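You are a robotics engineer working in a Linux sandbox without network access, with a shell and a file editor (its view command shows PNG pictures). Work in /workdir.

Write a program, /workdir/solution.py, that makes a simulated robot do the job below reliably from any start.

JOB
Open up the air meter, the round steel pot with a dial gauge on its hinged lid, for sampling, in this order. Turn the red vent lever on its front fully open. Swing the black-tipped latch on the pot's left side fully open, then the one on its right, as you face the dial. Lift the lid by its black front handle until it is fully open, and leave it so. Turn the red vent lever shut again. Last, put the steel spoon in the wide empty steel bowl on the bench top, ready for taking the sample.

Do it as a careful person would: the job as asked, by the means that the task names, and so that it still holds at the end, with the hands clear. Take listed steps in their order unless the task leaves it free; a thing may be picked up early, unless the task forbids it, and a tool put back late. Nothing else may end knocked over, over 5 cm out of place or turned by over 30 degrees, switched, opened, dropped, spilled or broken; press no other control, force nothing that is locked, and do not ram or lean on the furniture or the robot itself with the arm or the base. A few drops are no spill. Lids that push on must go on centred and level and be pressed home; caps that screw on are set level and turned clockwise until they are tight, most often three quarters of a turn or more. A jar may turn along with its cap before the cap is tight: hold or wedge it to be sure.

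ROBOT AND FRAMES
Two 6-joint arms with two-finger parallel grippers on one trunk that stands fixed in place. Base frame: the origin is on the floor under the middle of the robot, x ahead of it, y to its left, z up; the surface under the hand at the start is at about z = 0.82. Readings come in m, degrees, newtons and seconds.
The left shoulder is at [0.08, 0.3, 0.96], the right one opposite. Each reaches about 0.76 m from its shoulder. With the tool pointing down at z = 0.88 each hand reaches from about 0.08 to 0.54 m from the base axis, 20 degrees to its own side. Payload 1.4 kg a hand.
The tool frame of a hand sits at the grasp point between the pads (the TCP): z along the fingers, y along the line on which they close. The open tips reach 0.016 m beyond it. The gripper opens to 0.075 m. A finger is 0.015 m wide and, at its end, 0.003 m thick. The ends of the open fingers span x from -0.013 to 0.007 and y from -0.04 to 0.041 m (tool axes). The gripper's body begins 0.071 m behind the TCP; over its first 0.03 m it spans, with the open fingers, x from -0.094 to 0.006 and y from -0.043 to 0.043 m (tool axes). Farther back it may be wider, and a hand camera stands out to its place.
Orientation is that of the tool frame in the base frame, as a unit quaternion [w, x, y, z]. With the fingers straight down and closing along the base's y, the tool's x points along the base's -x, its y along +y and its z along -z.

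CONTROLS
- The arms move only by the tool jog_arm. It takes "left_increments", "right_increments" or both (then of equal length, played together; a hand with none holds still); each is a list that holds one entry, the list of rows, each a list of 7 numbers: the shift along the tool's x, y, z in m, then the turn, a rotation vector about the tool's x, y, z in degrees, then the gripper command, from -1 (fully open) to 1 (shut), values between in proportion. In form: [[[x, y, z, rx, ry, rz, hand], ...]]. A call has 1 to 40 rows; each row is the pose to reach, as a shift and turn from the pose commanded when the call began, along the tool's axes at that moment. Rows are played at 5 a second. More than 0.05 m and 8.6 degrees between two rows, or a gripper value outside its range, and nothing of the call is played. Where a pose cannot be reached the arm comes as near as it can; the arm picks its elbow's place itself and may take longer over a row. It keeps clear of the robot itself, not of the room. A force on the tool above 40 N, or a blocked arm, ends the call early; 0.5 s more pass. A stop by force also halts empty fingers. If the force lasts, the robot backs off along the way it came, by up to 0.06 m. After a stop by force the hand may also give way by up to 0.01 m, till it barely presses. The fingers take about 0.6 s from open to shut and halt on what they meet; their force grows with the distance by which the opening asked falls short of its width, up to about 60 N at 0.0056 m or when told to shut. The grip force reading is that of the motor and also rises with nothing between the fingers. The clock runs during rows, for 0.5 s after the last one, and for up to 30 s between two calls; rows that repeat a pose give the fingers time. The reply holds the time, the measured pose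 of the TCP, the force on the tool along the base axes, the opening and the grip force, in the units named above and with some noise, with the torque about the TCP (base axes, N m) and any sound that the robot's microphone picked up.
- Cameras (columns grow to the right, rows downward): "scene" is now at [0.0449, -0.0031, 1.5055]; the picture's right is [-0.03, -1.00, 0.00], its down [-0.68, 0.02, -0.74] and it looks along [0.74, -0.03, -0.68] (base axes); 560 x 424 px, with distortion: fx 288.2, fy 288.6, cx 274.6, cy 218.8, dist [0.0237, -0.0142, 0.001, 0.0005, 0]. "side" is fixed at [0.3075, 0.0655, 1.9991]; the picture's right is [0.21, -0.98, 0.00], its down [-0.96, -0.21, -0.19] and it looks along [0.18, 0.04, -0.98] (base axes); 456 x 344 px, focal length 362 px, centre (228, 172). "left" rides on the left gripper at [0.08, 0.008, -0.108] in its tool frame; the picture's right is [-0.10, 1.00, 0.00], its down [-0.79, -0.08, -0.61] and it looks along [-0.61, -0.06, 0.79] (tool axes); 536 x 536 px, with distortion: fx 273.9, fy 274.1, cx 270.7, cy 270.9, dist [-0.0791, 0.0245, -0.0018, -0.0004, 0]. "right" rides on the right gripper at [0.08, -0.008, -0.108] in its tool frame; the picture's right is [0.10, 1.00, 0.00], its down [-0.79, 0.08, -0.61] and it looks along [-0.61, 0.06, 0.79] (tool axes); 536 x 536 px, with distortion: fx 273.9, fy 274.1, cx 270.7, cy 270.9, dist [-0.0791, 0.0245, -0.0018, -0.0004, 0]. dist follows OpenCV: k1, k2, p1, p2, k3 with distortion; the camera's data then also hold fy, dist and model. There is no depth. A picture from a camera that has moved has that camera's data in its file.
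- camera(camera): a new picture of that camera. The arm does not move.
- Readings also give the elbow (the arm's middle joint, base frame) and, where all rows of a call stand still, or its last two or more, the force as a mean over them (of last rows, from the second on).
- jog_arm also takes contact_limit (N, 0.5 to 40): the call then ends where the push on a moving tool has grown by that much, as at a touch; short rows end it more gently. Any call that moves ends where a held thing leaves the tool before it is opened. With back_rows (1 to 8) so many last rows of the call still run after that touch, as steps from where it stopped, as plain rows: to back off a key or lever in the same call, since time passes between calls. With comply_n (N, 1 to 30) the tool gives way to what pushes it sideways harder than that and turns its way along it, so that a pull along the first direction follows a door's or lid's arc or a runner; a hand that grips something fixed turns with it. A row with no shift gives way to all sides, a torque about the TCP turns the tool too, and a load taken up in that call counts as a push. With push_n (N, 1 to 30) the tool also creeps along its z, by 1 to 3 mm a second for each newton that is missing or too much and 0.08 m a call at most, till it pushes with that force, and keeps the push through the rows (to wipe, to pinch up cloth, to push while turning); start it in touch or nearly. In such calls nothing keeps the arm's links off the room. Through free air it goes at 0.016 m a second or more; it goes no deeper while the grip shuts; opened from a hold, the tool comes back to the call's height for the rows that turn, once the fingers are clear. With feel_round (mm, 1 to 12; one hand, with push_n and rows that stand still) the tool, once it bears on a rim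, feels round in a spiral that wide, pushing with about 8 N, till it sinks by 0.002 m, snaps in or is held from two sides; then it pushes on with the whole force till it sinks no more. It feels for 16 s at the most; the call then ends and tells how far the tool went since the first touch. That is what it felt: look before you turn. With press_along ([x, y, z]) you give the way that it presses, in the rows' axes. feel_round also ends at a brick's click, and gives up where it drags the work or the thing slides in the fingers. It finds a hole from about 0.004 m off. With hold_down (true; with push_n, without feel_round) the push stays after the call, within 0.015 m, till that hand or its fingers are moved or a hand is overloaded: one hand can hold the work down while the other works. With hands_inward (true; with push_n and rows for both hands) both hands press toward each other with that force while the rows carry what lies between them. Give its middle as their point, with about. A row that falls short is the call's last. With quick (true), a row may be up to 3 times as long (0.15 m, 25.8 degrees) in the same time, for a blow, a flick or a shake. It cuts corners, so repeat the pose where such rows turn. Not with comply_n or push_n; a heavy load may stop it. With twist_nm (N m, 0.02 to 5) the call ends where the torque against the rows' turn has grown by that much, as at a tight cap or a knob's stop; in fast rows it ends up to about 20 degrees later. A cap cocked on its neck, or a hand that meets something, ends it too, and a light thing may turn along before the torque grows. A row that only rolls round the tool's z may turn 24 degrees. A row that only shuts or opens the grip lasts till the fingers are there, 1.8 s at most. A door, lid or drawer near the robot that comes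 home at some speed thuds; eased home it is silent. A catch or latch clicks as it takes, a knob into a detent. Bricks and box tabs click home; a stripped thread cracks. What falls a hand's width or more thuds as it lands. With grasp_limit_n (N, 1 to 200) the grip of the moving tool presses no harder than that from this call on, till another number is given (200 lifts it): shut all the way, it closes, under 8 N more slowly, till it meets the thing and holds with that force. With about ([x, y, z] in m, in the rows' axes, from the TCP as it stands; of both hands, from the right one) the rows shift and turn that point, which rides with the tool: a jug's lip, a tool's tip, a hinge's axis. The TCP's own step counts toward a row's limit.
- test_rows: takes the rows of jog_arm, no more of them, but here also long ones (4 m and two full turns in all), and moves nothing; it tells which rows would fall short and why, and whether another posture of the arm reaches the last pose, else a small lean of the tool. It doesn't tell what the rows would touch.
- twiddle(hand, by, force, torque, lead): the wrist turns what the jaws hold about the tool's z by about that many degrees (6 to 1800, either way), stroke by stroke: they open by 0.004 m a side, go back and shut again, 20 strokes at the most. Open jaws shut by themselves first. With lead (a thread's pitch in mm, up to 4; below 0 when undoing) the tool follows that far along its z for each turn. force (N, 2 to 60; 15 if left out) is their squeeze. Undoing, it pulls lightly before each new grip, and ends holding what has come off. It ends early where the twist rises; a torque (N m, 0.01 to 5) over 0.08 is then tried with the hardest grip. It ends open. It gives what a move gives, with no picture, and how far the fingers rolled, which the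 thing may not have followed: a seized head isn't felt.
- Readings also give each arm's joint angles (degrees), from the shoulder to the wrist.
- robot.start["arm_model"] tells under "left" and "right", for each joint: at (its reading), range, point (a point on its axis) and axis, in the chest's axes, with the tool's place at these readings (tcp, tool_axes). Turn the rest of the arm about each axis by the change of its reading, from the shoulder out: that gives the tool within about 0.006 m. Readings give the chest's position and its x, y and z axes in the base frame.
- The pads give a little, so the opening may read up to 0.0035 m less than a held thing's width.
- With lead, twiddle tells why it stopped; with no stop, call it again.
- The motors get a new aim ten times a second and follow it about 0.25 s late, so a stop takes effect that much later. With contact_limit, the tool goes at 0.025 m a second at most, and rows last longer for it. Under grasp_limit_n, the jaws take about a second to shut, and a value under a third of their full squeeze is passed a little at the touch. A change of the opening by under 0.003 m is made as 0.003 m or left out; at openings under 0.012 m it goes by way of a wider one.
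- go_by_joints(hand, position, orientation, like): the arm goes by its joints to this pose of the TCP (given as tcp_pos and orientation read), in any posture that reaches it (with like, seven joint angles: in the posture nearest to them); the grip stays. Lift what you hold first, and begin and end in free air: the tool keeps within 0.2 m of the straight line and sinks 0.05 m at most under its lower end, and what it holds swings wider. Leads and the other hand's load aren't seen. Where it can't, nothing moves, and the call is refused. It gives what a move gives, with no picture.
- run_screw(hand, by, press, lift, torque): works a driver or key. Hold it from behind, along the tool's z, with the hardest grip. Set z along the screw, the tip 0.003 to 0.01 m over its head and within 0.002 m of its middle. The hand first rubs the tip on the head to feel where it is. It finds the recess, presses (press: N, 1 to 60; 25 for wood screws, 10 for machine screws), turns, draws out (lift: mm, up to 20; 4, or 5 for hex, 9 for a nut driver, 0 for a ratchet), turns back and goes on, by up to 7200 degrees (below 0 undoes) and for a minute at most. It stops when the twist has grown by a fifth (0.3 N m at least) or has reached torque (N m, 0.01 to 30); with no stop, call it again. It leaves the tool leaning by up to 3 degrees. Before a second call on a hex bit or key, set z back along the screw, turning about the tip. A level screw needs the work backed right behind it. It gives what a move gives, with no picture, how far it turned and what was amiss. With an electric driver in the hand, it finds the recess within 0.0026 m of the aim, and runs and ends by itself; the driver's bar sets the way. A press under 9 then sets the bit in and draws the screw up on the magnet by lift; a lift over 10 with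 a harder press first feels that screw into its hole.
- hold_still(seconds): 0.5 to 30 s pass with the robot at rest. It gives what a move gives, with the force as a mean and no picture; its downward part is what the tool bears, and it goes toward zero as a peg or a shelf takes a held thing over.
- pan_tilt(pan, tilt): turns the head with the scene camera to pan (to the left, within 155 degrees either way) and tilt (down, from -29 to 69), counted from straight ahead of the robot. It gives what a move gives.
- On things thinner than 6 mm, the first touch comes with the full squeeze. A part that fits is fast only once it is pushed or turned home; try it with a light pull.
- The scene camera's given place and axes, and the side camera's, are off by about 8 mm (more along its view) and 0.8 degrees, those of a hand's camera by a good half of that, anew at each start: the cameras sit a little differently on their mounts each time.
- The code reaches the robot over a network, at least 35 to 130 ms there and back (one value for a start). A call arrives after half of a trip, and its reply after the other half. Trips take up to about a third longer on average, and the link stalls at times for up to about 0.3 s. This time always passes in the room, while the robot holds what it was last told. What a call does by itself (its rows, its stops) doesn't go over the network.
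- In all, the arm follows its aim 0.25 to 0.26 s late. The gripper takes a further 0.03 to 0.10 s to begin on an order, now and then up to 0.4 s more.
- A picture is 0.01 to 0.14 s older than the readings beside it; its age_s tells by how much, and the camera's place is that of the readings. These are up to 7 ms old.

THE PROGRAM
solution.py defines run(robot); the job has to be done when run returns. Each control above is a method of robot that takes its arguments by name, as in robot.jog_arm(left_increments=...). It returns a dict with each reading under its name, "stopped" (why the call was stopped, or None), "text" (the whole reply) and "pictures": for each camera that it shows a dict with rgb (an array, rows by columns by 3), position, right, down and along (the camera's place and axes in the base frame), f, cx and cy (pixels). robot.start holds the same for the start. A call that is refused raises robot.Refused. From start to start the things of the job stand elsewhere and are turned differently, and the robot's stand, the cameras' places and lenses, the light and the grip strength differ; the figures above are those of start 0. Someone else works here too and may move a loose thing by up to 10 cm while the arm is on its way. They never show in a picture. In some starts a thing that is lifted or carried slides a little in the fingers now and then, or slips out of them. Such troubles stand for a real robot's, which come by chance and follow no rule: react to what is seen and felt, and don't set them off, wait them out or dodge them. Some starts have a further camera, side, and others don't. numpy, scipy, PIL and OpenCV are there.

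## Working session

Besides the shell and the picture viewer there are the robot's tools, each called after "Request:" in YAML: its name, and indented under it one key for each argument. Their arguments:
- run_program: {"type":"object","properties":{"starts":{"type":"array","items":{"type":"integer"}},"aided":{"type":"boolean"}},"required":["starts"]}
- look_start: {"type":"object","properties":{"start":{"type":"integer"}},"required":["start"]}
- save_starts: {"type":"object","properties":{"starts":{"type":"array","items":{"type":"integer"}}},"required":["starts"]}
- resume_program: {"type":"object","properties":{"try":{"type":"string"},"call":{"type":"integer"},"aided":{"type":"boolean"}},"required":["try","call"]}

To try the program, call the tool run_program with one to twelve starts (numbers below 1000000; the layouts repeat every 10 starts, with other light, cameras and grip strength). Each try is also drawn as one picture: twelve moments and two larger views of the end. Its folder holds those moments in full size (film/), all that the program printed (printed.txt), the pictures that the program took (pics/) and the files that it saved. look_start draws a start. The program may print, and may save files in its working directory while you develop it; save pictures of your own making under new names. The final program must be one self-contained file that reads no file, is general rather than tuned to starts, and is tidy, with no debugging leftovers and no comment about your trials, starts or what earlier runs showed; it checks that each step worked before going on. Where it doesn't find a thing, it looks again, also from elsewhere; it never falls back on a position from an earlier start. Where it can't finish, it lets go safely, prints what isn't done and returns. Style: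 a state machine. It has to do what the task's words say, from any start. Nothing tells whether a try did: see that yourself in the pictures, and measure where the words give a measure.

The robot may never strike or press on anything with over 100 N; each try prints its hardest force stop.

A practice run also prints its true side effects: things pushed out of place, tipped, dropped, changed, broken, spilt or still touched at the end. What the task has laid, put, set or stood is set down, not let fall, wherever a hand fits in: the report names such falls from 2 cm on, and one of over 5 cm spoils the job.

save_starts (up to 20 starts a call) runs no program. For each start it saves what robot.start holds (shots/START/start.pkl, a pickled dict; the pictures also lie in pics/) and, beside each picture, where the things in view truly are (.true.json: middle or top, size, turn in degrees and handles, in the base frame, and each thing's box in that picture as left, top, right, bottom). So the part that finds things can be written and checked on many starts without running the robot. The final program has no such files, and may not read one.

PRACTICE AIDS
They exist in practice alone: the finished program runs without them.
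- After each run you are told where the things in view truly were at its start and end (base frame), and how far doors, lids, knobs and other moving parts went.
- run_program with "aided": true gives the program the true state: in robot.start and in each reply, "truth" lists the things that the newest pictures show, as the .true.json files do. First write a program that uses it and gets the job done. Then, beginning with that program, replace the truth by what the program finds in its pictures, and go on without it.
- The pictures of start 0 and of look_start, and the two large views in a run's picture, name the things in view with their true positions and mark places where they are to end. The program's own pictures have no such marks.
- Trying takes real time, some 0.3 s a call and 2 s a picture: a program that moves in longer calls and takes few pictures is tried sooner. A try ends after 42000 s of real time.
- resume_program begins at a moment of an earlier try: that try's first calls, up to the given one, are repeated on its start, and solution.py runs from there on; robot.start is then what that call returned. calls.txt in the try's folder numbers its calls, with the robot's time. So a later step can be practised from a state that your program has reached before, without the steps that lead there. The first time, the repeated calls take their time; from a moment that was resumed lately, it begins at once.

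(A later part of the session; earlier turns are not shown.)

View /workdir/tmp/m.png

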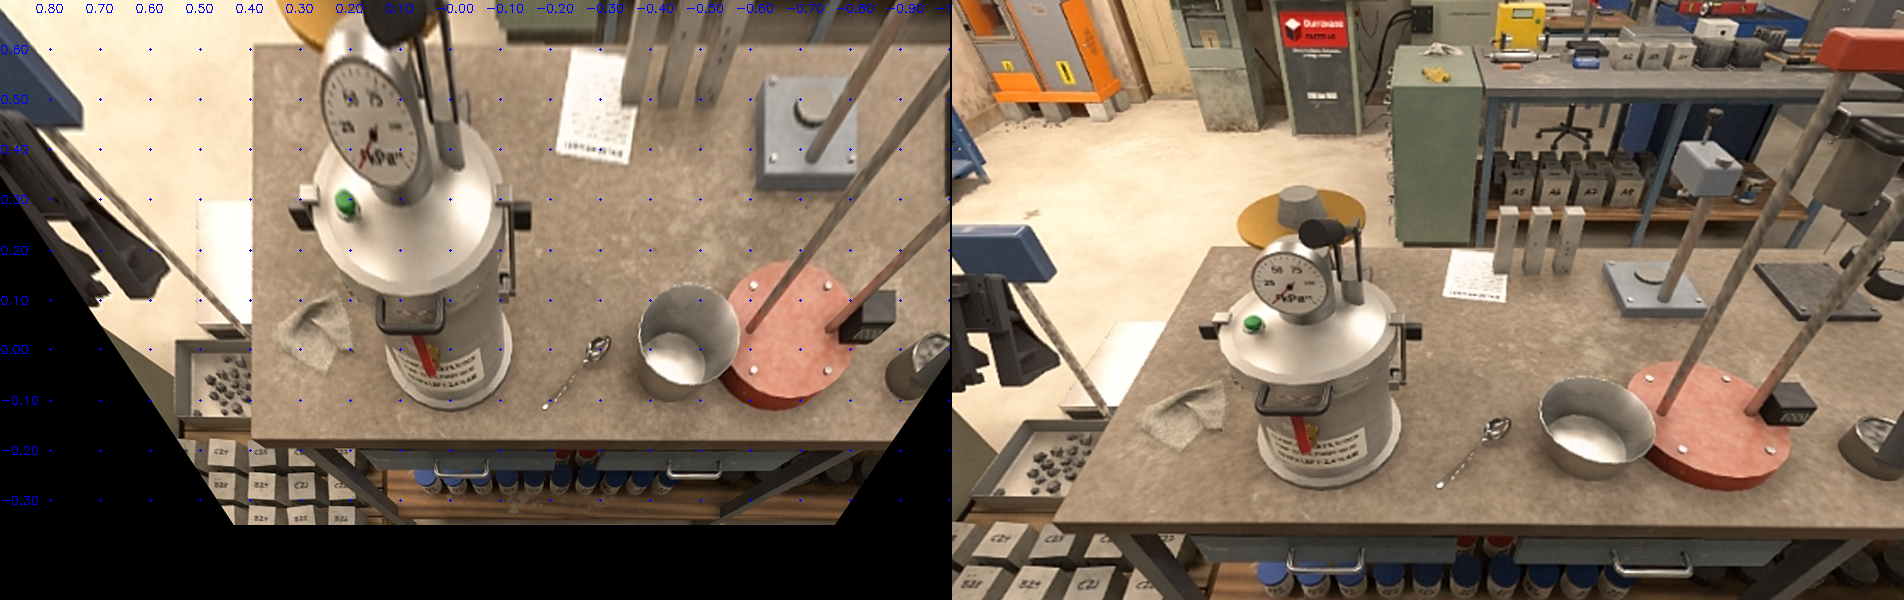

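```bash
cd /workdir
mkdir -p src; cat > src/a_geometry.py <<'E'
"""Open the air meter for sampling, then lay the spoon in the steel bowl.

Places are given in the bench frame: its origin lies on the bench top under the middle of the pot,
x points away from a person who faces the dial, y to that person's left, z up. Poses are 4 x 4
matrices, lengths are in metres and angles in degrees.
"""
import itertools
from collections import Counter, namedtuple

import cv2
import numpy as np
from numpy.linalg import inv, norm
from scipy.spatial.transform import Rotation

X, Y, Z = range(3)


class Setback(Exception):
    """A step did not work, and may be tried again."""


# ---------------------------------------------------------------- geometry

def unit(v):
    v = np.asarray(v, float)
    return v / np.maximum(norm(v, axis=-1, keepdims=True), 1e-12)


def pose(position=(0, 0, 0), axes=np.eye(3)):
    matrix = np.eye(4)
    matrix[:3, :3], matrix[:3, 3] = axes, position
    return matrix


def shift(x=0.0, y=0.0, z=0.0):
    """Translation; arrays give a stack of poses."""
    offset = np.stack(np.broadcast_arrays(x, y, z), -1)
    matrix = np.tile(np.eye(4), offset.shape[:-1] + (1, 1))
    matrix[..., :3, 3] = offset
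    return matrix


def spin(axis, angle):
    """Rotation about a coordinate axis; an array gives a stack of poses."""
    angle = np.radians(angle)
    i, j = (axis + 1) % 3, (axis + 2) % 3
    matrix = np.tile(np.eye(4), np.shape(angle) + (1, 1))
    matrix[..., i, i] = matrix[..., j, j] = np.cos(angle)
    matrix[..., j, i] = np.sin(angle)
    matrix[..., i, j] = -np.sin(angle)
    return matrix


def from_twist(twist):
    """Pose from a shift and a rotation vector."""
    return pose(twist[:3], Rotation.from_rotvec(twist[3:], degrees=True).as_matrix())


def to_twist(matrix):
    turn = Rotation.from_matrix(matrix[..., :3, :3]).as_rotvec(degrees=True)
    return np.concatenate([matrix[..., :3, 3], turn], -1)


def apply(matrix, points):
    """Points (n x 3) moved by a pose, or by each of a stack of poses."""
    points = np.asarray(points, float)
    if matrix.ndim == 2:
        return points @ matrix[:3, :3].T + matrix[:3, 3]
    return points @ np.swapaxes(matrix[..., :3, :3], -1, -2) + matrix[..., None, :3, 3]


def aim(yaw, pitch, roll=0.0):
    """Tool attitude: fingers toward yaw and pitched down; at roll 0 the camera hangs below."""
    return spin(Z, yaw) @ spin(Y, 90 + np.asarray(pitch)) @ spin(Z, roll)


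def line(start, end, step, turn_step=5.0):
    """Evenly spaced poses that lead from start (left out) to end."""
    twist = to_twist(inv(start) @ end)
    count = int(max(norm(twist[:3]) / step, norm(twist[3:]) / turn_step)) + 1
    return np.array([start @ from_twist(twist * (k + 1) / count) for k in range(count)])


def grid(*ranges):
    """All combinations of the given values, as one flat array for each range."""
    return [values.ravel() for values in np.meshgrid(*ranges, indexing="ij")]


E
cat > src/b_solids.py <<'E'
# ---------------------------------------------------------------- solids
# Solids serve both to keep the arms clear and to find things by their outlines. An outline is an
# array with one row for each sample: point, tangent, outward direction, shade, weight.

POINT, TANGENT, OUTWARD, SHADE, WEIGHT = slice(0, 3), slice(3, 6), slice(6, 9), 9, 10
ANY, DARK, BRIGHT, RED, GREEN = range(5)


def outline_rows(points, tangent, outward, shade, weight):
    rows = np.zeros((len(points), 11))
    rows[:, POINT], rows[:, TANGENT], rows[:, OUTWARD] = points, tangent, outward
    rows[:, SHADE], rows[:, WEIGHT] = shade, weight
    return rows[rows[:, WEIGHT] > 0]


def straight_edge(start, end, count, outward, shade, weight):
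    points = np.linspace(start, end, count + 2)[1:-1]
    return outline_rows(points, unit(end - start), outward, shade, weight)


class Box:
    def __init__(self, corner, opposite, frame=np.eye(4), shade=ANY, weight=0.0):
        self.frame = frame @ pose(np.add(corner, opposite) / 2)
        self.half = np.abs(np.subtract(opposite, corner)) / 2
        self.shade, self.weight = shade, weight

    def distance(self, points):
        beyond = np.abs((points - self.frame[:3, 3]) @ self.frame[:3, :3]) - self.half
        return norm(np.maximum(beyond, 0), axis=-1) + np.minimum(beyond.max(-1), 0)

    def outline(self, eye):
        eye, axes = apply(inv(self.frame), eye), self.frame[:3, :3].T
        for i, a, b in itertools.product(range(3), (-1, 1), (-1, 1)):
            j, k = (i + 1) % 3, (i + 2) % 3
            if (a * eye[j] > self.half[j]) != (b * eye[k] > self.half[k]):
                middle = self.frame[:3, 3] + a * self.half[j] * axes[j] + b * self.half[k] * axes[k]
                reach = self.half[i] * axes[i]
                count = int(np.clip(self.half[i] / 0.0022, 2, 14))
                yield straight_edge(middle - reach, middle + reach, count,
                                    a * axes[j] + b * axes[k], self.shade, self.weight)


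class Cone:
    """A cylinder or cut cone. samples: counts for the first rim, each side and the second rim."""

    def __init__(self, start, end, radii, frame=np.eye(4), shade=ANY, weight=0.0, samples=(0, 0, 0)):
        self.ends = apply(frame, [start, end])
        self.radii = np.broadcast_to(radii, 2)
        self.length = norm(self.ends[1] - self.ends[0])
        self.axis = unit(self.ends[1] - self.ends[0])
        self.slope = (self.radii[1] - self.radii[0]) / self.length
        self.shade, self.weight, self.samples = shade, weight, samples

    def _beyond(self, points):
        """How far points lie outside the side wall, and their height along the axis."""
        offset = points - self.ends[0]
        height = offset @ self.axis
        radius = np.sqrt(np.maximum((offset ** 2).sum(-1) - height ** 2, 0))
        wall = np.interp(height, (0, self.length), self.radii)
        return (radius - wall) / np.hypot(1, self.slope), height

    def distance(self, points):
        side, height = self._beyond(points)
        end = np.abs(height - self.length / 2) - self.length / 2
        return np.hypot(np.maximum(side, 0), np.maximum(end, 0)) + np.minimum(np.maximum(side, end), 0)

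    def outline(self, eye):
        height = (eye - self.ends[0]) @ self.axis
        toward = eye - self.ends[0] - height * self.axis
        plane = np.array([unit(toward), np.cross(self.axis, unit(toward))])
        grazing = (self.radii[0] + self.slope * height) / max(norm(toward), 1e-6)
        for side in (-1, 1) if abs(grazing) < 1 else ():
            outward = np.array([grazing, side * np.sqrt(1 - grazing ** 2)]) @ plane
            start, end = self.ends + self.radii[:, None] * outward
            yield straight_edge(start, end, self.samples[1], outward, self.shade, self.weight)
        for end, face_seen in enumerate((height < 0, height > self.length)):
            angles = np.linspace(0, 2 * np.pi, self.samples[2 * end], endpoint=False)
            radial = np.c_[np.cos(angles), np.sin(angles)] @ plane
            side_seen = np.cos(angles) > grazing
            shown = side_seen | face_seen if self.shade == ANY else side_seen != face_seen
            yield outline_rows(self.ends[end] + self.radii[end] * radial, np.cross(self.axis, radial),
                               radial + (2 * end - 1) * self.axis, self.shade, self.weight * shown)


class Cup(Cone):
    """A thin-walled cone that is open at its second end."""

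    def distance(self, points):
        side, height = self._beyond(points)
        return np.hypot(side, np.maximum(height - self.length, 0)) - 0.001


class Drawing:
    """Strokes (start, end, samples) without a body; seen from the eye, their shade lies to the left."""

    def __init__(self, strokes, shade):
        self.strokes, self.shade = strokes, shade

    def distance(self, points):
        return np.ones(points.shape[:-1])

    def outline(self, eye):
        for start, end, count in self.strokes:
            outward = unit(np.cross(start - eye, end - start))
            yield straight_edge(start, end, count, outward, self.shade, 1.0)


def distance(solids, points):
    return np.min([solid.distance(points) for solid in solids], axis=0)


def visible_outline(solids, eye):
    rows = np.vstack([part for solid in solids for part in solid.outline(eye)])
    sight = eye - rows[:, POINT]
    along = np.minimum(np.cumsum(np.geomspace(0.003, 0.02, 26))[:, None], norm(sight, axis=1))
    return rows[distance(solids, rows[:, POINT] + along[..., None] * unit(sight)).min(0) > -0.0003]


E
cat > src/c_things.py <<'E'
# ---------------------------------------------------------------- the things of the job

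Hinge = namedtuple("Hinge", "pivot axis sense travel")
HINGES = {
    "vent lever": Hinge((0, 0, 0.135), X, 1, 90),
    "left latch": Hinge((0, 0.118, 0.13), X, -1, 60),
    "right latch": Hinge((0, -0.118, 0.13), X, 1, 60),
    "lid": Hinge((0.133, 0, 0.235), Y, 1, 80),
}
LATCH_SIDES = {"left latch": 1, "right latch": -1}
BUTTON = np.array([-0.04, 0.065, 0.277])
HANDLE_X, HANDLE_Z = -0.158, 0.233
BENCH_HEIGHT, BENCH_FRONT = 0.82, -0.18
BOWL_FOOT, BOWL_RIM, BOWL_HEIGHT = 0.065, 0.085, 0.08


def swing(part, angle):
    """How a hinged part is moved from its shut place at this angle."""
    hinge = HINGES[part]
    return pose(hinge.pivot) @ spin(hinge.axis, hinge.sense * np.asarray(angle)) @ inv(pose(hinge.pivot))


def grip_solids(part, angle):
    """The piece of a hinged part that a hand takes."""
    frame = swing(part, angle)
    if part == "vent lever":
        return [Box((-0.147, -0.0073, 0.132), (-0.141, 0.0073, 0.2105), frame, RED, 1.5)]
    if part in LATCH_SIDES:
        side = LATCH_SIDES[part]
        return [Box((-0.007, side * 0.1365, 0.217), (0.007, side * 0.158, 0.239), frame, DARK, 1.5)]
    bar = Cone((HANDLE_X, -0.032, HANDLE_Z), (HANDLE_X, 0.032, HANDLE_Z), 0.006, frame, DARK, 1, (0, 12, 0))
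    return [bar] + [Cone((-0.15, y, HANDLE_Z), (-0.12, y, HANDLE_Z), 0.006, frame, DARK, 1, (0, 6, 0))
                    for y in (-0.04, 0.04)]


def body_solids(part, angle):
    """The rest of a hinged part."""
    frame = swing(part, angle)
    if part == "vent lever":
        return [Cone((-0.14, 0, 0.135), (-0.11, 0, 0.135), 0.011)]
    if part in LATCH_SIDES:
        side = LATCH_SIDES[part]
        return [Box((-0.011, side * 0.129, 0.126), (0.011, side * 0.135, 0.247), frame, ANY, 0.7),
                Box((-0.011, side * 0.115, 0.247), (0.011, side * 0.135, 0.252), frame)]
    return [
        Cone((0, 0, 0.221), (0, 0, 0.2455), 0.1245, frame, ANY, 0.5, (0, 3, 64)),  # rim
        Cone((0, 0, 0.245), (0, 0, 0.275), (0.11, 0.04), frame),  # dome
        Cone((0, 0, 0.275), (0, 0, 0.371), 0.04, frame, ANY, 0.5, (0, 6, 20)),  # air chamber
        Cone((-0.055, 0, 0.345), (-0.035, 0, 0.345), 0.0453, frame, ANY, 0.7, (32, 2, 0)),  # gauge
        Cone(BUTTON - (0, 0, 0.004), BUTTON + (0, 0, 0.002), 0.0103, frame, GREEN, 1.5, (14, 2, 14)),
        Cone((0.04, -0.06, 0.26), (0.04, -0.06, 0.385), 0.022, frame),  # pump
        Cone((0.04, -0.06, 0.365), (-0.06, -0.06, 0.418), 0.007, frame),  # pump lever
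        Cone((-0.06, -0.06, 0.418), (-0.15, -0.06, 0.466), 0.012, frame, DARK, 1, (10, 8, 10)),
    ]


def pot_solids():
    arc = np.linspace(-0.732, 0.732, 15)
    rim = np.c_[-0.1105 * np.cos(arc), 0.1105 * np.sin(arc), np.zeros(15)]
    label = np.vstack([rim + (0, 0, 0.111), rim[::-1] + (0, 0, 0.041)])
    strokes = [(a, b, 1 if a[Z] == b[Z] else 6) for a, b in zip(label, np.roll(label, -1, axis=0))]
    return [Cone((0, 0, 0), (0, 0, 0.012), 0.1245, weight=0.5, samples=(48, 1, 48)),
            Cone((0, 0, 0.012), (0, 0, 0.2105), 0.1095, weight=0.5, samples=(0, 16, 0)),
            Cone((0, 0, 0.2105), (0, 0, 0.221), 0.1245, weight=0.5, samples=(64, 1, 0)),
            Drawing(strokes, BRIGHT)]


def meter_solids(angles, taken=None):
    """The whole meter with its parts at these angles, but for the grip of the part that is taken."""
    solids = pot_solids()
    for part, angle in angles.items():
        solids += body_solids(part, angle) + (grip_solids(part, angle) if part != taken else [])
    return solids


def bowl_solid(centre):
    return Cup((0, 0, 0), (0, 0, BOWL_HEIGHT), (BOWL_FOOT, BOWL_RIM), pose(centre), ANY, 1, (24, 6, 60))


BENCH = Box((BENCH_FRONT, -2, -0.25), (0.65, 0.4, 0))
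HAMMER_STAND = [Cone((0, -0.65, 0), (0, -0.65, 0.045), 0.122),
                Box((-0.012, -0.8, 0), (0.012, -0.563, 0.7)),
                Box((-0.12, -0.75, 0.38), (0.06, -0.55, 0.7))]


E
cat > src/d_kinematics.py <<'E'
# ---------------------------------------------------------------- arm model
# A posture holds six angles: base yaw, shoulder, elbow, wrist pitch, wrist yaw and roll.

ARM_BASES = {"left": (0.06, 0.3, 0.96), "right": (0.06, -0.3, 0.96)}
SHOULDER, UPPER_ARM, FOREARM, WRIST = 0.02, 0.264, (0.245, 0.06), 0.074
WRIST_TO_TOOL = shift(0.044, 0, 0.1663)
LOWEST = np.array([-148, -75, 26, -88, -84, -118])
HIGHEST = np.array([148, 118, 175, 88, 84, 118])
WIDEST = 0.075
ROBOT_DECK = Box((-0.12, -0.42, 0.8), (0.17, 0.42, 0.895))


def link_frames(hand, postures):
    """Poses of the upper arm, the forearm, the wrist and the tool in the robot's base frame."""
    yaw, shoulder, elbow, pitch, wag, roll = np.moveaxis(postures, -1, 0)
    upper = pose(ARM_BASES[hand]) @ spin(Z, yaw) @ shift(SHOULDER) @ spin(Y, shoulder)
    fore = upper @ shift(z=UPPER_ARM) @ spin(Y, elbow - 90)
    wrist = fore @ shift(FOREARM[0], 0, FOREARM[1]) @ spin(Y, pitch)
    return upper, fore, wrist, wrist @ shift(WRIST) @ aim(wag, 0, roll) @ WRIST_TO_TOOL


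def forward(hand, postures):
    return link_frames(hand, postures)[-1]


def inverse(hand, tools):
    """Postures for tool poses in the base frame; one out of reach has a straight elbow."""
    centre = (tools @ inv(WRIST_TO_TOOL))[..., :3, 3] - ARM_BASES[hand]
    yaw = np.degrees(np.arctan2(centre[..., Y], centre[..., X]))
    local = spin(Z, -yaw) @ tools
    wag = np.degrees(np.arcsin(np.clip(local[..., Y, Z], -1, 1)))
    dip = np.arctan2(-local[..., Z, Z], local[..., X, Z])
    rolled = np.swapaxes(spin(Y, np.degrees(dip)) @ aim(wag, 0), -1, -2) @ local
    roll = np.degrees(np.arctan2(rolled[..., Y, X], rolled[..., X, X]))
    out = norm(centre[..., :2], axis=-1) - SHOULDER - WRIST * np.cos(dip)
    up = centre[..., Z] + WRIST * np.sin(dip)
    fore = norm(FOREARM)
    bend = np.arccos(np.clip((out ** 2 + up ** 2 - UPPER_ARM ** 2 - fore ** 2) / (2 * UPPER_ARM * fore), -1, 1))
    shoulder = np.arctan2(out, up) - np.arctan2(fore * np.sin(bend), UPPER_ARM + fore * np.cos(bend))
    elbow = bend + np.arctan2(FOREARM[1], FOREARM[0])
    pitches = np.degrees([shoulder, elbow, dip - shoulder - elbow + np.pi / 2])
    return np.stack([yaw, *pitches, wag, roll], -1)


def slack(postures):
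    """The least angle that is left to any joint's end."""
    return np.minimum(postures - LOWEST, HIGHEST - postures).min(-1)


def link_spheres(gap):
    """Spheres (x, y, z, radius) that cover each link, in the frames of link_frames."""
    upper = [(0, 0, 0.13, 0.04), (0, 0, 0.2, 0.04), (0, 0, UPPER_ARM, 0.055)]
    fore = [(0.05, 0, 0.05, 0.05)] + [(x, 0, 0.06, 0.036) for x in (0.1, 0.145, 0.19)]
    wrist = [(0, 0, 0, 0.046), (0.04, 0, 0.03, 0.04), (WRIST, 0, 0, 0.04), (WRIST, 0, 0.035, 0.038)]
    finger = [(0.003, 0.013, 0.003), (-0.008, 0.011, 0.003), (0.003, 0, 0.003), (-0.016, 0, 0.003),
              (0.002, -0.013, 0.004), (-0.026, -0.013, 0.004)]
    finger += [(x, -0.032, 0.008) for x in (-0.002, -0.022, -0.044)]
    finger += [(x, -0.056, 0.013) for x in (-0.006, -0.033, -0.06, -0.086)]
    tool = [(x, side * (gap / 2 + r - 0.001), z, r) for x, z, r in finger for side in (-1, 1)]
    tool += [(x, y, -0.082, 0.017) for x in (-0.008, -0.044, -0.08) for y in (-0.033, 0, 0.033)]
    tool += [(-0.044, 0, -0.12, 0.035), (0.082, 0, -0.118, 0.024)]
    tool += [(x, 0, -0.122, 0.01) for x in (0.005, 0.025, 0.045)]
    return [np.array(spheres) for spheres in (upper, fore, wrist, tool)]


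def arm_spheres(hand, postures, gap, load=()):
    """Centres and radii of the arm's spheres in the base frame; load: more spheres on the tool."""
    links = link_spheres(gap)
    links[-1] = np.vstack([links[-1], *load])
    centres = [apply(frame, link[:, :3]) for frame, link in zip(link_frames(hand, postures), links)]
    return np.concatenate(centres, -2), np.concatenate([link[:, 3] for link in links])


E
cat > dev/build.sh <<'E'
#!/bin/bash
cd /workdir; cat src/*.py > core.py
E
chmod +x dev/build.sh; dev/build.sh; cat > dev/explore.py <<'E'
import sys; sys.path.insert(0,'/workdir')
from core import *
np.set_printoptions(precision=3,suppress=True,linewidth=200)
STANDS={'.05':shift(.58,.05,.82),'.15':shift(.58,.15,.82),'.2':shift(.58,.2,.82),'45':shift(.516,.657,.82)@spin(Z,45)}
def ev(B,hand,paths,part,angs,state,gap):
    q=inverse(hand,B@paths); sl=slack(q).min(1); cl=np.full(len(sl),-1.); k=sl>0
    if k.any():
        c,r=arm_spheres(hand,q[k],gap); c=apply(inv(B),c); big=r>0.005
        cl[k]=np.min([(distance(meter_solids({**state,part:a},part)+[BENCH]+HAMMER_STAND,c[:,i])-r)[:,big].min(1) for i,a in enumerate(angs)],0)
    return q,sl,cl
def show(name,P,q,sl,cl,n=3,extra=0):
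    sc=np.minimum(sl,15)/15+np.minimum(cl,.015)/.015+extra; sc[(sl<3)|(cl<.004)]=-9
    for i in np.argsort(-sc)[:n]:
        if sc[i]>-9: print(name,[int(p[i]) for p in P],'slack %.0f clear %.3f'%(sl[i],cl[i]),q[i,1].round(),q[i,-1].round())
if __name__=='__main__':
  st={'vent lever':90,'left latch':0,'right latch':0,'lid':0}
  for part,side in LATCH_SIDES.items():
    for name,B in STANDS.items():
      for hand in ARM_BASES:
       for phis in ([0],[30,45,60],[90]):
        P=phi,psi0,psi1,fl=grid(phis,np.arange(0,121,15),np.arange(0,121,15),[-90,90])
        angs=np.array([0,0,20,40,62]); f=angs/62
        psi=psi0[:,None]+(psi1-psi0)[:,None]*f
        paths=swing(part,angs)@shift(0,side*.152,.228)@spin(Y,phi[:,None])@aim(-side*psi,0,fl[:,None])@shift(z=np.array([-.05,0,0,0,0]))
        show(f'{part} {name} {hand}',P,*ev(B,hand,paths,part,angs,st,.04),n=1,extra=-abs(psi1-psi0)/100)
E
python3 dev/explore.py
```

```text
left latch .05 left [0, 30, 0, 90] slack 15 clear 0.006 [ -9.  16. 129. -55. -21.  90.] [ -8.  24. 132. -65.   8.  28.]
left latch .05 left [30, 45, 15, 90] slack 25 clear 0.012 [ -2.  13. 104.   2. -44.  89.] [  7.  26. 127. -63. -40.  24.]
left latch .15 left [0, 30, 0, 90] slack 15 clear 0.006 [  8.  16. 129. -55. -38.  90.] [  8.  24. 132. -65.  -8.  28.]
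left latch .15 left [60, 15, 0, -90] slack 12 clear 0.015 [ 11.  37.  50.  66. -20. -80.] [ 27.  51.  67.  48. -65. -91.]
left latch .2 left [0, 30, 0, 90] slack 15 clear 0.006 [ 15.  18. 126. -54. -45.  90.] [ 16.  25. 129. -64. -16.  28.]
left latch .2 left [45, 15, 0, -90] slack 6 clear 0.016 [ 18.  26.  74.  40. -27. -75.] [  31.   43.   88.    9.  -64. -112.]
left latch 45 left [0, 45, 0, 90] slack 11 clear 0.013 [ 67.  34. 101. -45. -67.  90.] [ 63.  35. 112. -57. -18.  28.]
left latch 45 left [45, 15, 0, -90] slack 5 clear 0.016 [ 65.  45.  43.  52. -28. -74.] [  76.   57.   62.   21.  -64. -113.]
right latch .05 right [0, 45, 0, -90] slack 11 clear 0.013 [ 17.  22. 121. -52.  28. -90.] [ 23.  28. 124. -62. -23. -28.]
right latch .05 right [60, 45, 30, -90] slack 15 clear 0.016 [ 14.  33.  58.  48.  37. -75.] [ -2.  41. 110. -73.  66.  -2.]
right latch .15 left [0, 30, 15, -90] slack 4 clear 0.008 [-44.  41.  88. -40.  74. -90.] [-47.  58.  85. -75.  52. -11.]
right latch .15 right [0, 45, 0, -90] slack 16 clear 0.013 [ 30.  29. 110. -49.  15. -90.] [ 35.  35. 111. -56. -35. -28.]
right latch .15 right [60, 45, 30, -90] slack 17 clear 0.016 [ 25.  43.  43.  48.  29. -65.] [ 11.  41. 108. -67.  53.  -7.]
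right latch .2 left [0, 30, 15, -90] slack 8 clear 0.008 [-40.  35.  99. -44.  70. -90.] [-43.  52.  98. -80.  48. -14.]
right latch .2 left [30, 15, 0, 90] slack 4 clear 0.017 [-41.  48.  47.  41.  48.  61.] [-48.  65.  52.  16.  70. 114.]
right latch .2 right [0, 45, 0, -90] slack 20 clear 0.013 [ 35.  33. 102. -45.  10. -90.] [ 40.  41. 101. -52. -40. -28.]
right latch .2 right [60, 60, 30, -90] slack 23 clear 0.017 [ 26.  44.  49.  32.  42. -59.] [ 17.  42. 104. -64.  47.  -8.]
right latch .2 right [90, 90, 30, -90] slack 6 clear 0.018 [ 19.  52.  60. -21.  71.  -0.] [ 12.  55.  77. -51.  78.   9.]
right latch 45 left [0, 30, 15, -90] slack 15 clear 0.008 [ 12.  40.  91. -41.  63. -90.] [  9.  55.  90. -73.  42. -17.]
```

```bash
cd /workdir; cat > dev/explore2.py <<'E'
from explore import *
st={'vent lever':0,'left latch':0,'right latch':0,'lid':0}
for name,B in STANDS.items():
  for hand in ARM_BASES:
    P=yaw,pit=grid(np.arange(-30,31,10),np.arange(-20,31,10))
    angs=np.array([0,0,30,60,93,93]); part='vent lever'
    paths=swing(part,angs)@shift(-.147,0,.177)@aim(yaw[:,None],pit[:,None])@shift(z=np.array([-.045,0,0,0,0,-.045]))
    show(f'{part} {name} {hand}',P,*ev(B,hand,paths,part,angs,st,.04),n=2,extra=-abs(yaw)/30-abs(pit)/100)
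st={'vent lever':90,'left latch':60,'right latch':60,'lid':0}
for name,B in STANDS.items():
  for hand in ARM_BASES:
   for fl in(-90,90):
    P=y0,y1,p0,p1,fl=grid(np.arange(-30,31,10),np.arange(-30,31,5),np.arange(0,46,15),np.arange(-40,31,5),[fl])
    angs=np.array([0,0,20,40,60,82]); part='lid'; f=angs/82
    pos=apply(swing(part,angs),[[-.158,0,.233]])[:,0]
    paths=shift(*pos.T)@spin(Y,p0[:,None]+(p1-p0)[:,None]*f)@aim(y0[:,None]+(y1-y0)[:,None]*f,0,fl[:,None])@shift(z=np.array([-.045,0,0,0,0,0])+.003)
    show(f'{part} {name} {hand}',P,*ev(B,hand,paths,part,angs,st,.03),n=1,extra=-abs(y1-y0)/40-abs(y1)/100+(p1-p0)/100)
E
cd dev; python3 explore2.py
```

```text
vent lever .05 left [0, 0] slack 13 clear 0.009 [-50.  11. 137. -59.  50.   0.] [-64.  37. 128. -75.  64.  93.]
vent lever .05 right [0, 0] slack 4 clear 0.009 [ 59.  26. 116. -52. -59.  -0.] [ 59.  30. 144. -84. -59.  93.]
vent lever .15 right [0, 0] slack 14 clear 0.009 [ 65.  42.  89. -41. -65.  -0.] [ 66.  40. 121. -71. -66.  93.]
vent lever .15 right [0, -10] slack 5 clear 0.018 [ 66.  50.  90. -73. -64. -21.] [ 69.  43. 112. -63. -79.  96.]
vent lever .2 right [0, 0] slack 12 clear 0.009 [ 68.  52.  70. -33. -68.  -0.] [ 69.  46. 108. -64. -69.  93.]
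vent lever .2 right [0, -10] slack 3 clear 0.018 [ 68.  59.  71. -66. -66. -23.] [ 71.  50.  98. -54. -81.  96.]
lid .05 left [0, 0, 0, -20, -90] slack 6 clear 0.005 [-46.   1. 145. -56.  46. -90.] [-24.  45.  32.  -9.  23. -81.]
lid .15 left [0, 0, 15, -10, -90] slack 14 clear 0.011 [-27. -21. 146. -18.  26. -98.] [-13.  34.  40.   5.  13. -88.]
lid .15 left [-10, -10, 0, -15, 90] slack 15 clear 0.008 [-40.  -6. 152. -56.  30.  90.] [-20.  37.  41.  -3.  10.  95.]
lid .2 left [0, 0, 15, -10, -90] slack 20 clear 0.011 [-15. -27. 149. -17.  15. -94.] [ -7.  31.  46.   3.   7. -89.]
lid .2 left [-10, -10, 15, -10, 90] slack 16 clear 0.011 [-30. -22. 146. -19.  19.  82.] [-14.  33.  42.   5.   4.  92.]
```

```bash
cd /workdir; cat > dev/explore2.py <<'E'
from explore import *
st={'vent lever':0,'left latch':0,'right latch':0,'lid':0}
for name,B in STANDS.items():
    angs=np.array([0,0,30,60,93,93]); part='vent lever'
    paths=swing(part,angs)@shift(-.147,0,.177)@aim(0,0)@shift(z=np.array([-.045,0,0,0,0,-.045]))
    if name in('.2','45'): print(name,inverse('left',B@paths).round())
    hand='left'
    P=yaw,pit,p2=grid(np.arange(-30,31,10),np.arange(-20,31,10),[0,10,20,30])
    paths=shift(*apply(swing(part,angs),[[-.147,0,.177]])[:,0].T)@spin(Y,p2[:,None]*angs/90)@spin(X,angs)@aim(yaw[:,None],pit[:,None])@shift(z=np.array([-.04,0,0,0,0,-.04]))
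    show(f'{part} {name} {hand}',P,*ev(B,hand,paths,part,angs,st,.04),n=3,extra=-abs(yaw)/30-abs(pit)/100-p2/40)
st={'vent lever':90,'left latch':60,'right latch':60,'lid':0}
for name,B in STANDS.items():
  for hand in ['left']:
   for fl in(-90,90):
    if name not in('.05','45'): continue
    P=y0,y1,p0,p1,fl=grid(np.arange(-30,31,10),np.arange(-30,31,5),np.arange(0,46,15),np.arange(-40,31,5),[fl])
    angs=np.array([0,0,20,40,60,80]); part='lid'; f=angs/80
    pos=apply(swing(part,angs),[[-.158,0,.233]])[:,0]
    paths=shift(*pos.T)@spin(Y,p0[:,None]+(p1-p0)[:,None]*f)@aim(y0[:,None]+(y1-y0)[:,None]*f,0,fl[:,None])@shift(z=np.array([-.045,0,0,0,0,0])-.003)
    show(f'{part} {name} {hand}',P,*ev(B,hand,paths,part,angs,st,.02),n=2,extra=-abs(y1-y0)/40-abs(y1)/100+(p1-p0)/100)
E
cd dev; python3 explore2.py
```

```text
vent lever .05 left [0, 0, 0] slack 13 clear 0.009 [-50.  11. 137. -59.  50.   0.] [-64.  37. 128. -75.  64.  93.]
vent lever .05 left [0, 0, 10] slack 23 clear 0.006 [-50.  11. 137. -59.  50.   0.] [-63.  26. 125. -38.  61.  73.]
vent lever .05 left [10, 0, 10] slack 14 clear 0.006 [-53.  16. 131. -57.  63.   0.] [-64.  36. 128. -74.  63.  92.]
vent lever .15 left [0, 0, 10] slack 16 clear 0.006 [-36.  -3. 153. -60.  36.   0.] [-54.  13. 147. -52.  53.  79.]
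vent lever .15 left [10, 0, 20] slack 21 clear 0.006 [-41.   2. 149. -60.  51.   0.] [-54.  12. 147. -51.  52.  79.]
.2 [[-32. -21. 166. -55.  32.   0.]
 [-26.  -9. 158. -59.  26.   0.]
 [-35.  -1. 155. -64.  35.  30.]
 [-40.  12. 153. -75.  40.  60.]
 [-42.  27. 152. -89.  42.  93.]
 [-49.  25. 159. -94.  49.  93.]]
vent lever .2 left [0, 0, 10] slack 10 clear 0.006 [-26.  -9. 158. -59.  26.   0.] [-48.   6. 156. -57.  47.  82.]
vent lever .2 left [10, 0, 20] slack 14 clear 0.006 [-32.  -5. 155. -60.  42.   0.] [-47.   6. 156. -56.  46.  82.]
45 [[ 27. -10. 159. -59.  18.   0.]
 [ 30.   1. 150. -60.  15.   0.]
 [ 22.   6. 147. -64.  23.  30.]
 [ 16.  16. 146. -72.  29.  60.]
 [ 14.  30. 146. -85.  31.  93.]
 [  9.  26. 155. -91.  36.  93.]]
vent lever 45 left [0, 0, 10] slack 17 clear 0.006 [ 30.   1. 150. -60.  15.   0.] [ 10.  11. 152. -60.  34.  86.]
vent lever 45 left [10, 0, 20] slack 21 clear 0.006 [ 24.   3. 147. -60.  31.   0.] [ 11.  10. 152. -59.  33.  86.]
lid .05 left [0, 0, 0, -20, -90] slack 20 clear 0.014 [-47.   1. 146. -56.  47. -90.] [-25.  38.  46. -15.  23. -81.]
lid .05 left [0, 0, 0, -15, -90] slack 13 clear 0.017 [-47.   1. 146. -56.  47. -90.] [-25.  39.  39.  -4.  24. -83.]
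lid .05 left [-20, -20, 0, -20, 90] slack 14 clear 0.013 [-51.   4. 142. -56.  31.  90.] [-28.  41.  40. -10.   7.  99.]
lid .05 left [-30, -30, 0, -20, 90] slack 19 clear 0.012 [-46.   0. 146. -56.  16.  90.] [-25.  38.  45. -10.  -7.  98.]
lid 45 left [10, 10, 0, -20, -90] slack 14 clear 0.014 [ 32.  -7. 153. -56.  23. -90.] [ 38.  41.  41. -12.  16. -88.]
lid 45 left [0, 0, 0, -20, -90] slack 12 clear 0.014 [ 39.  -7. 153. -56.   6. -90.] [ 42.  42.  38. -10.   3. -89.]
lid 45 left [-10, -10, 0, -20, 90] slack 11 clear 0.014 [ 26.  -5. 151. -56.   9.  90.] [ 35.  42.  37. -10.  -1.  93.]
lid 45 left [-20, -20, 0, -20, 90] slack 14 clear 0.013 [ 33.  -7. 153. -56.  -8.  90.] [ 39.  41.  41. -11. -14.  92.]
```

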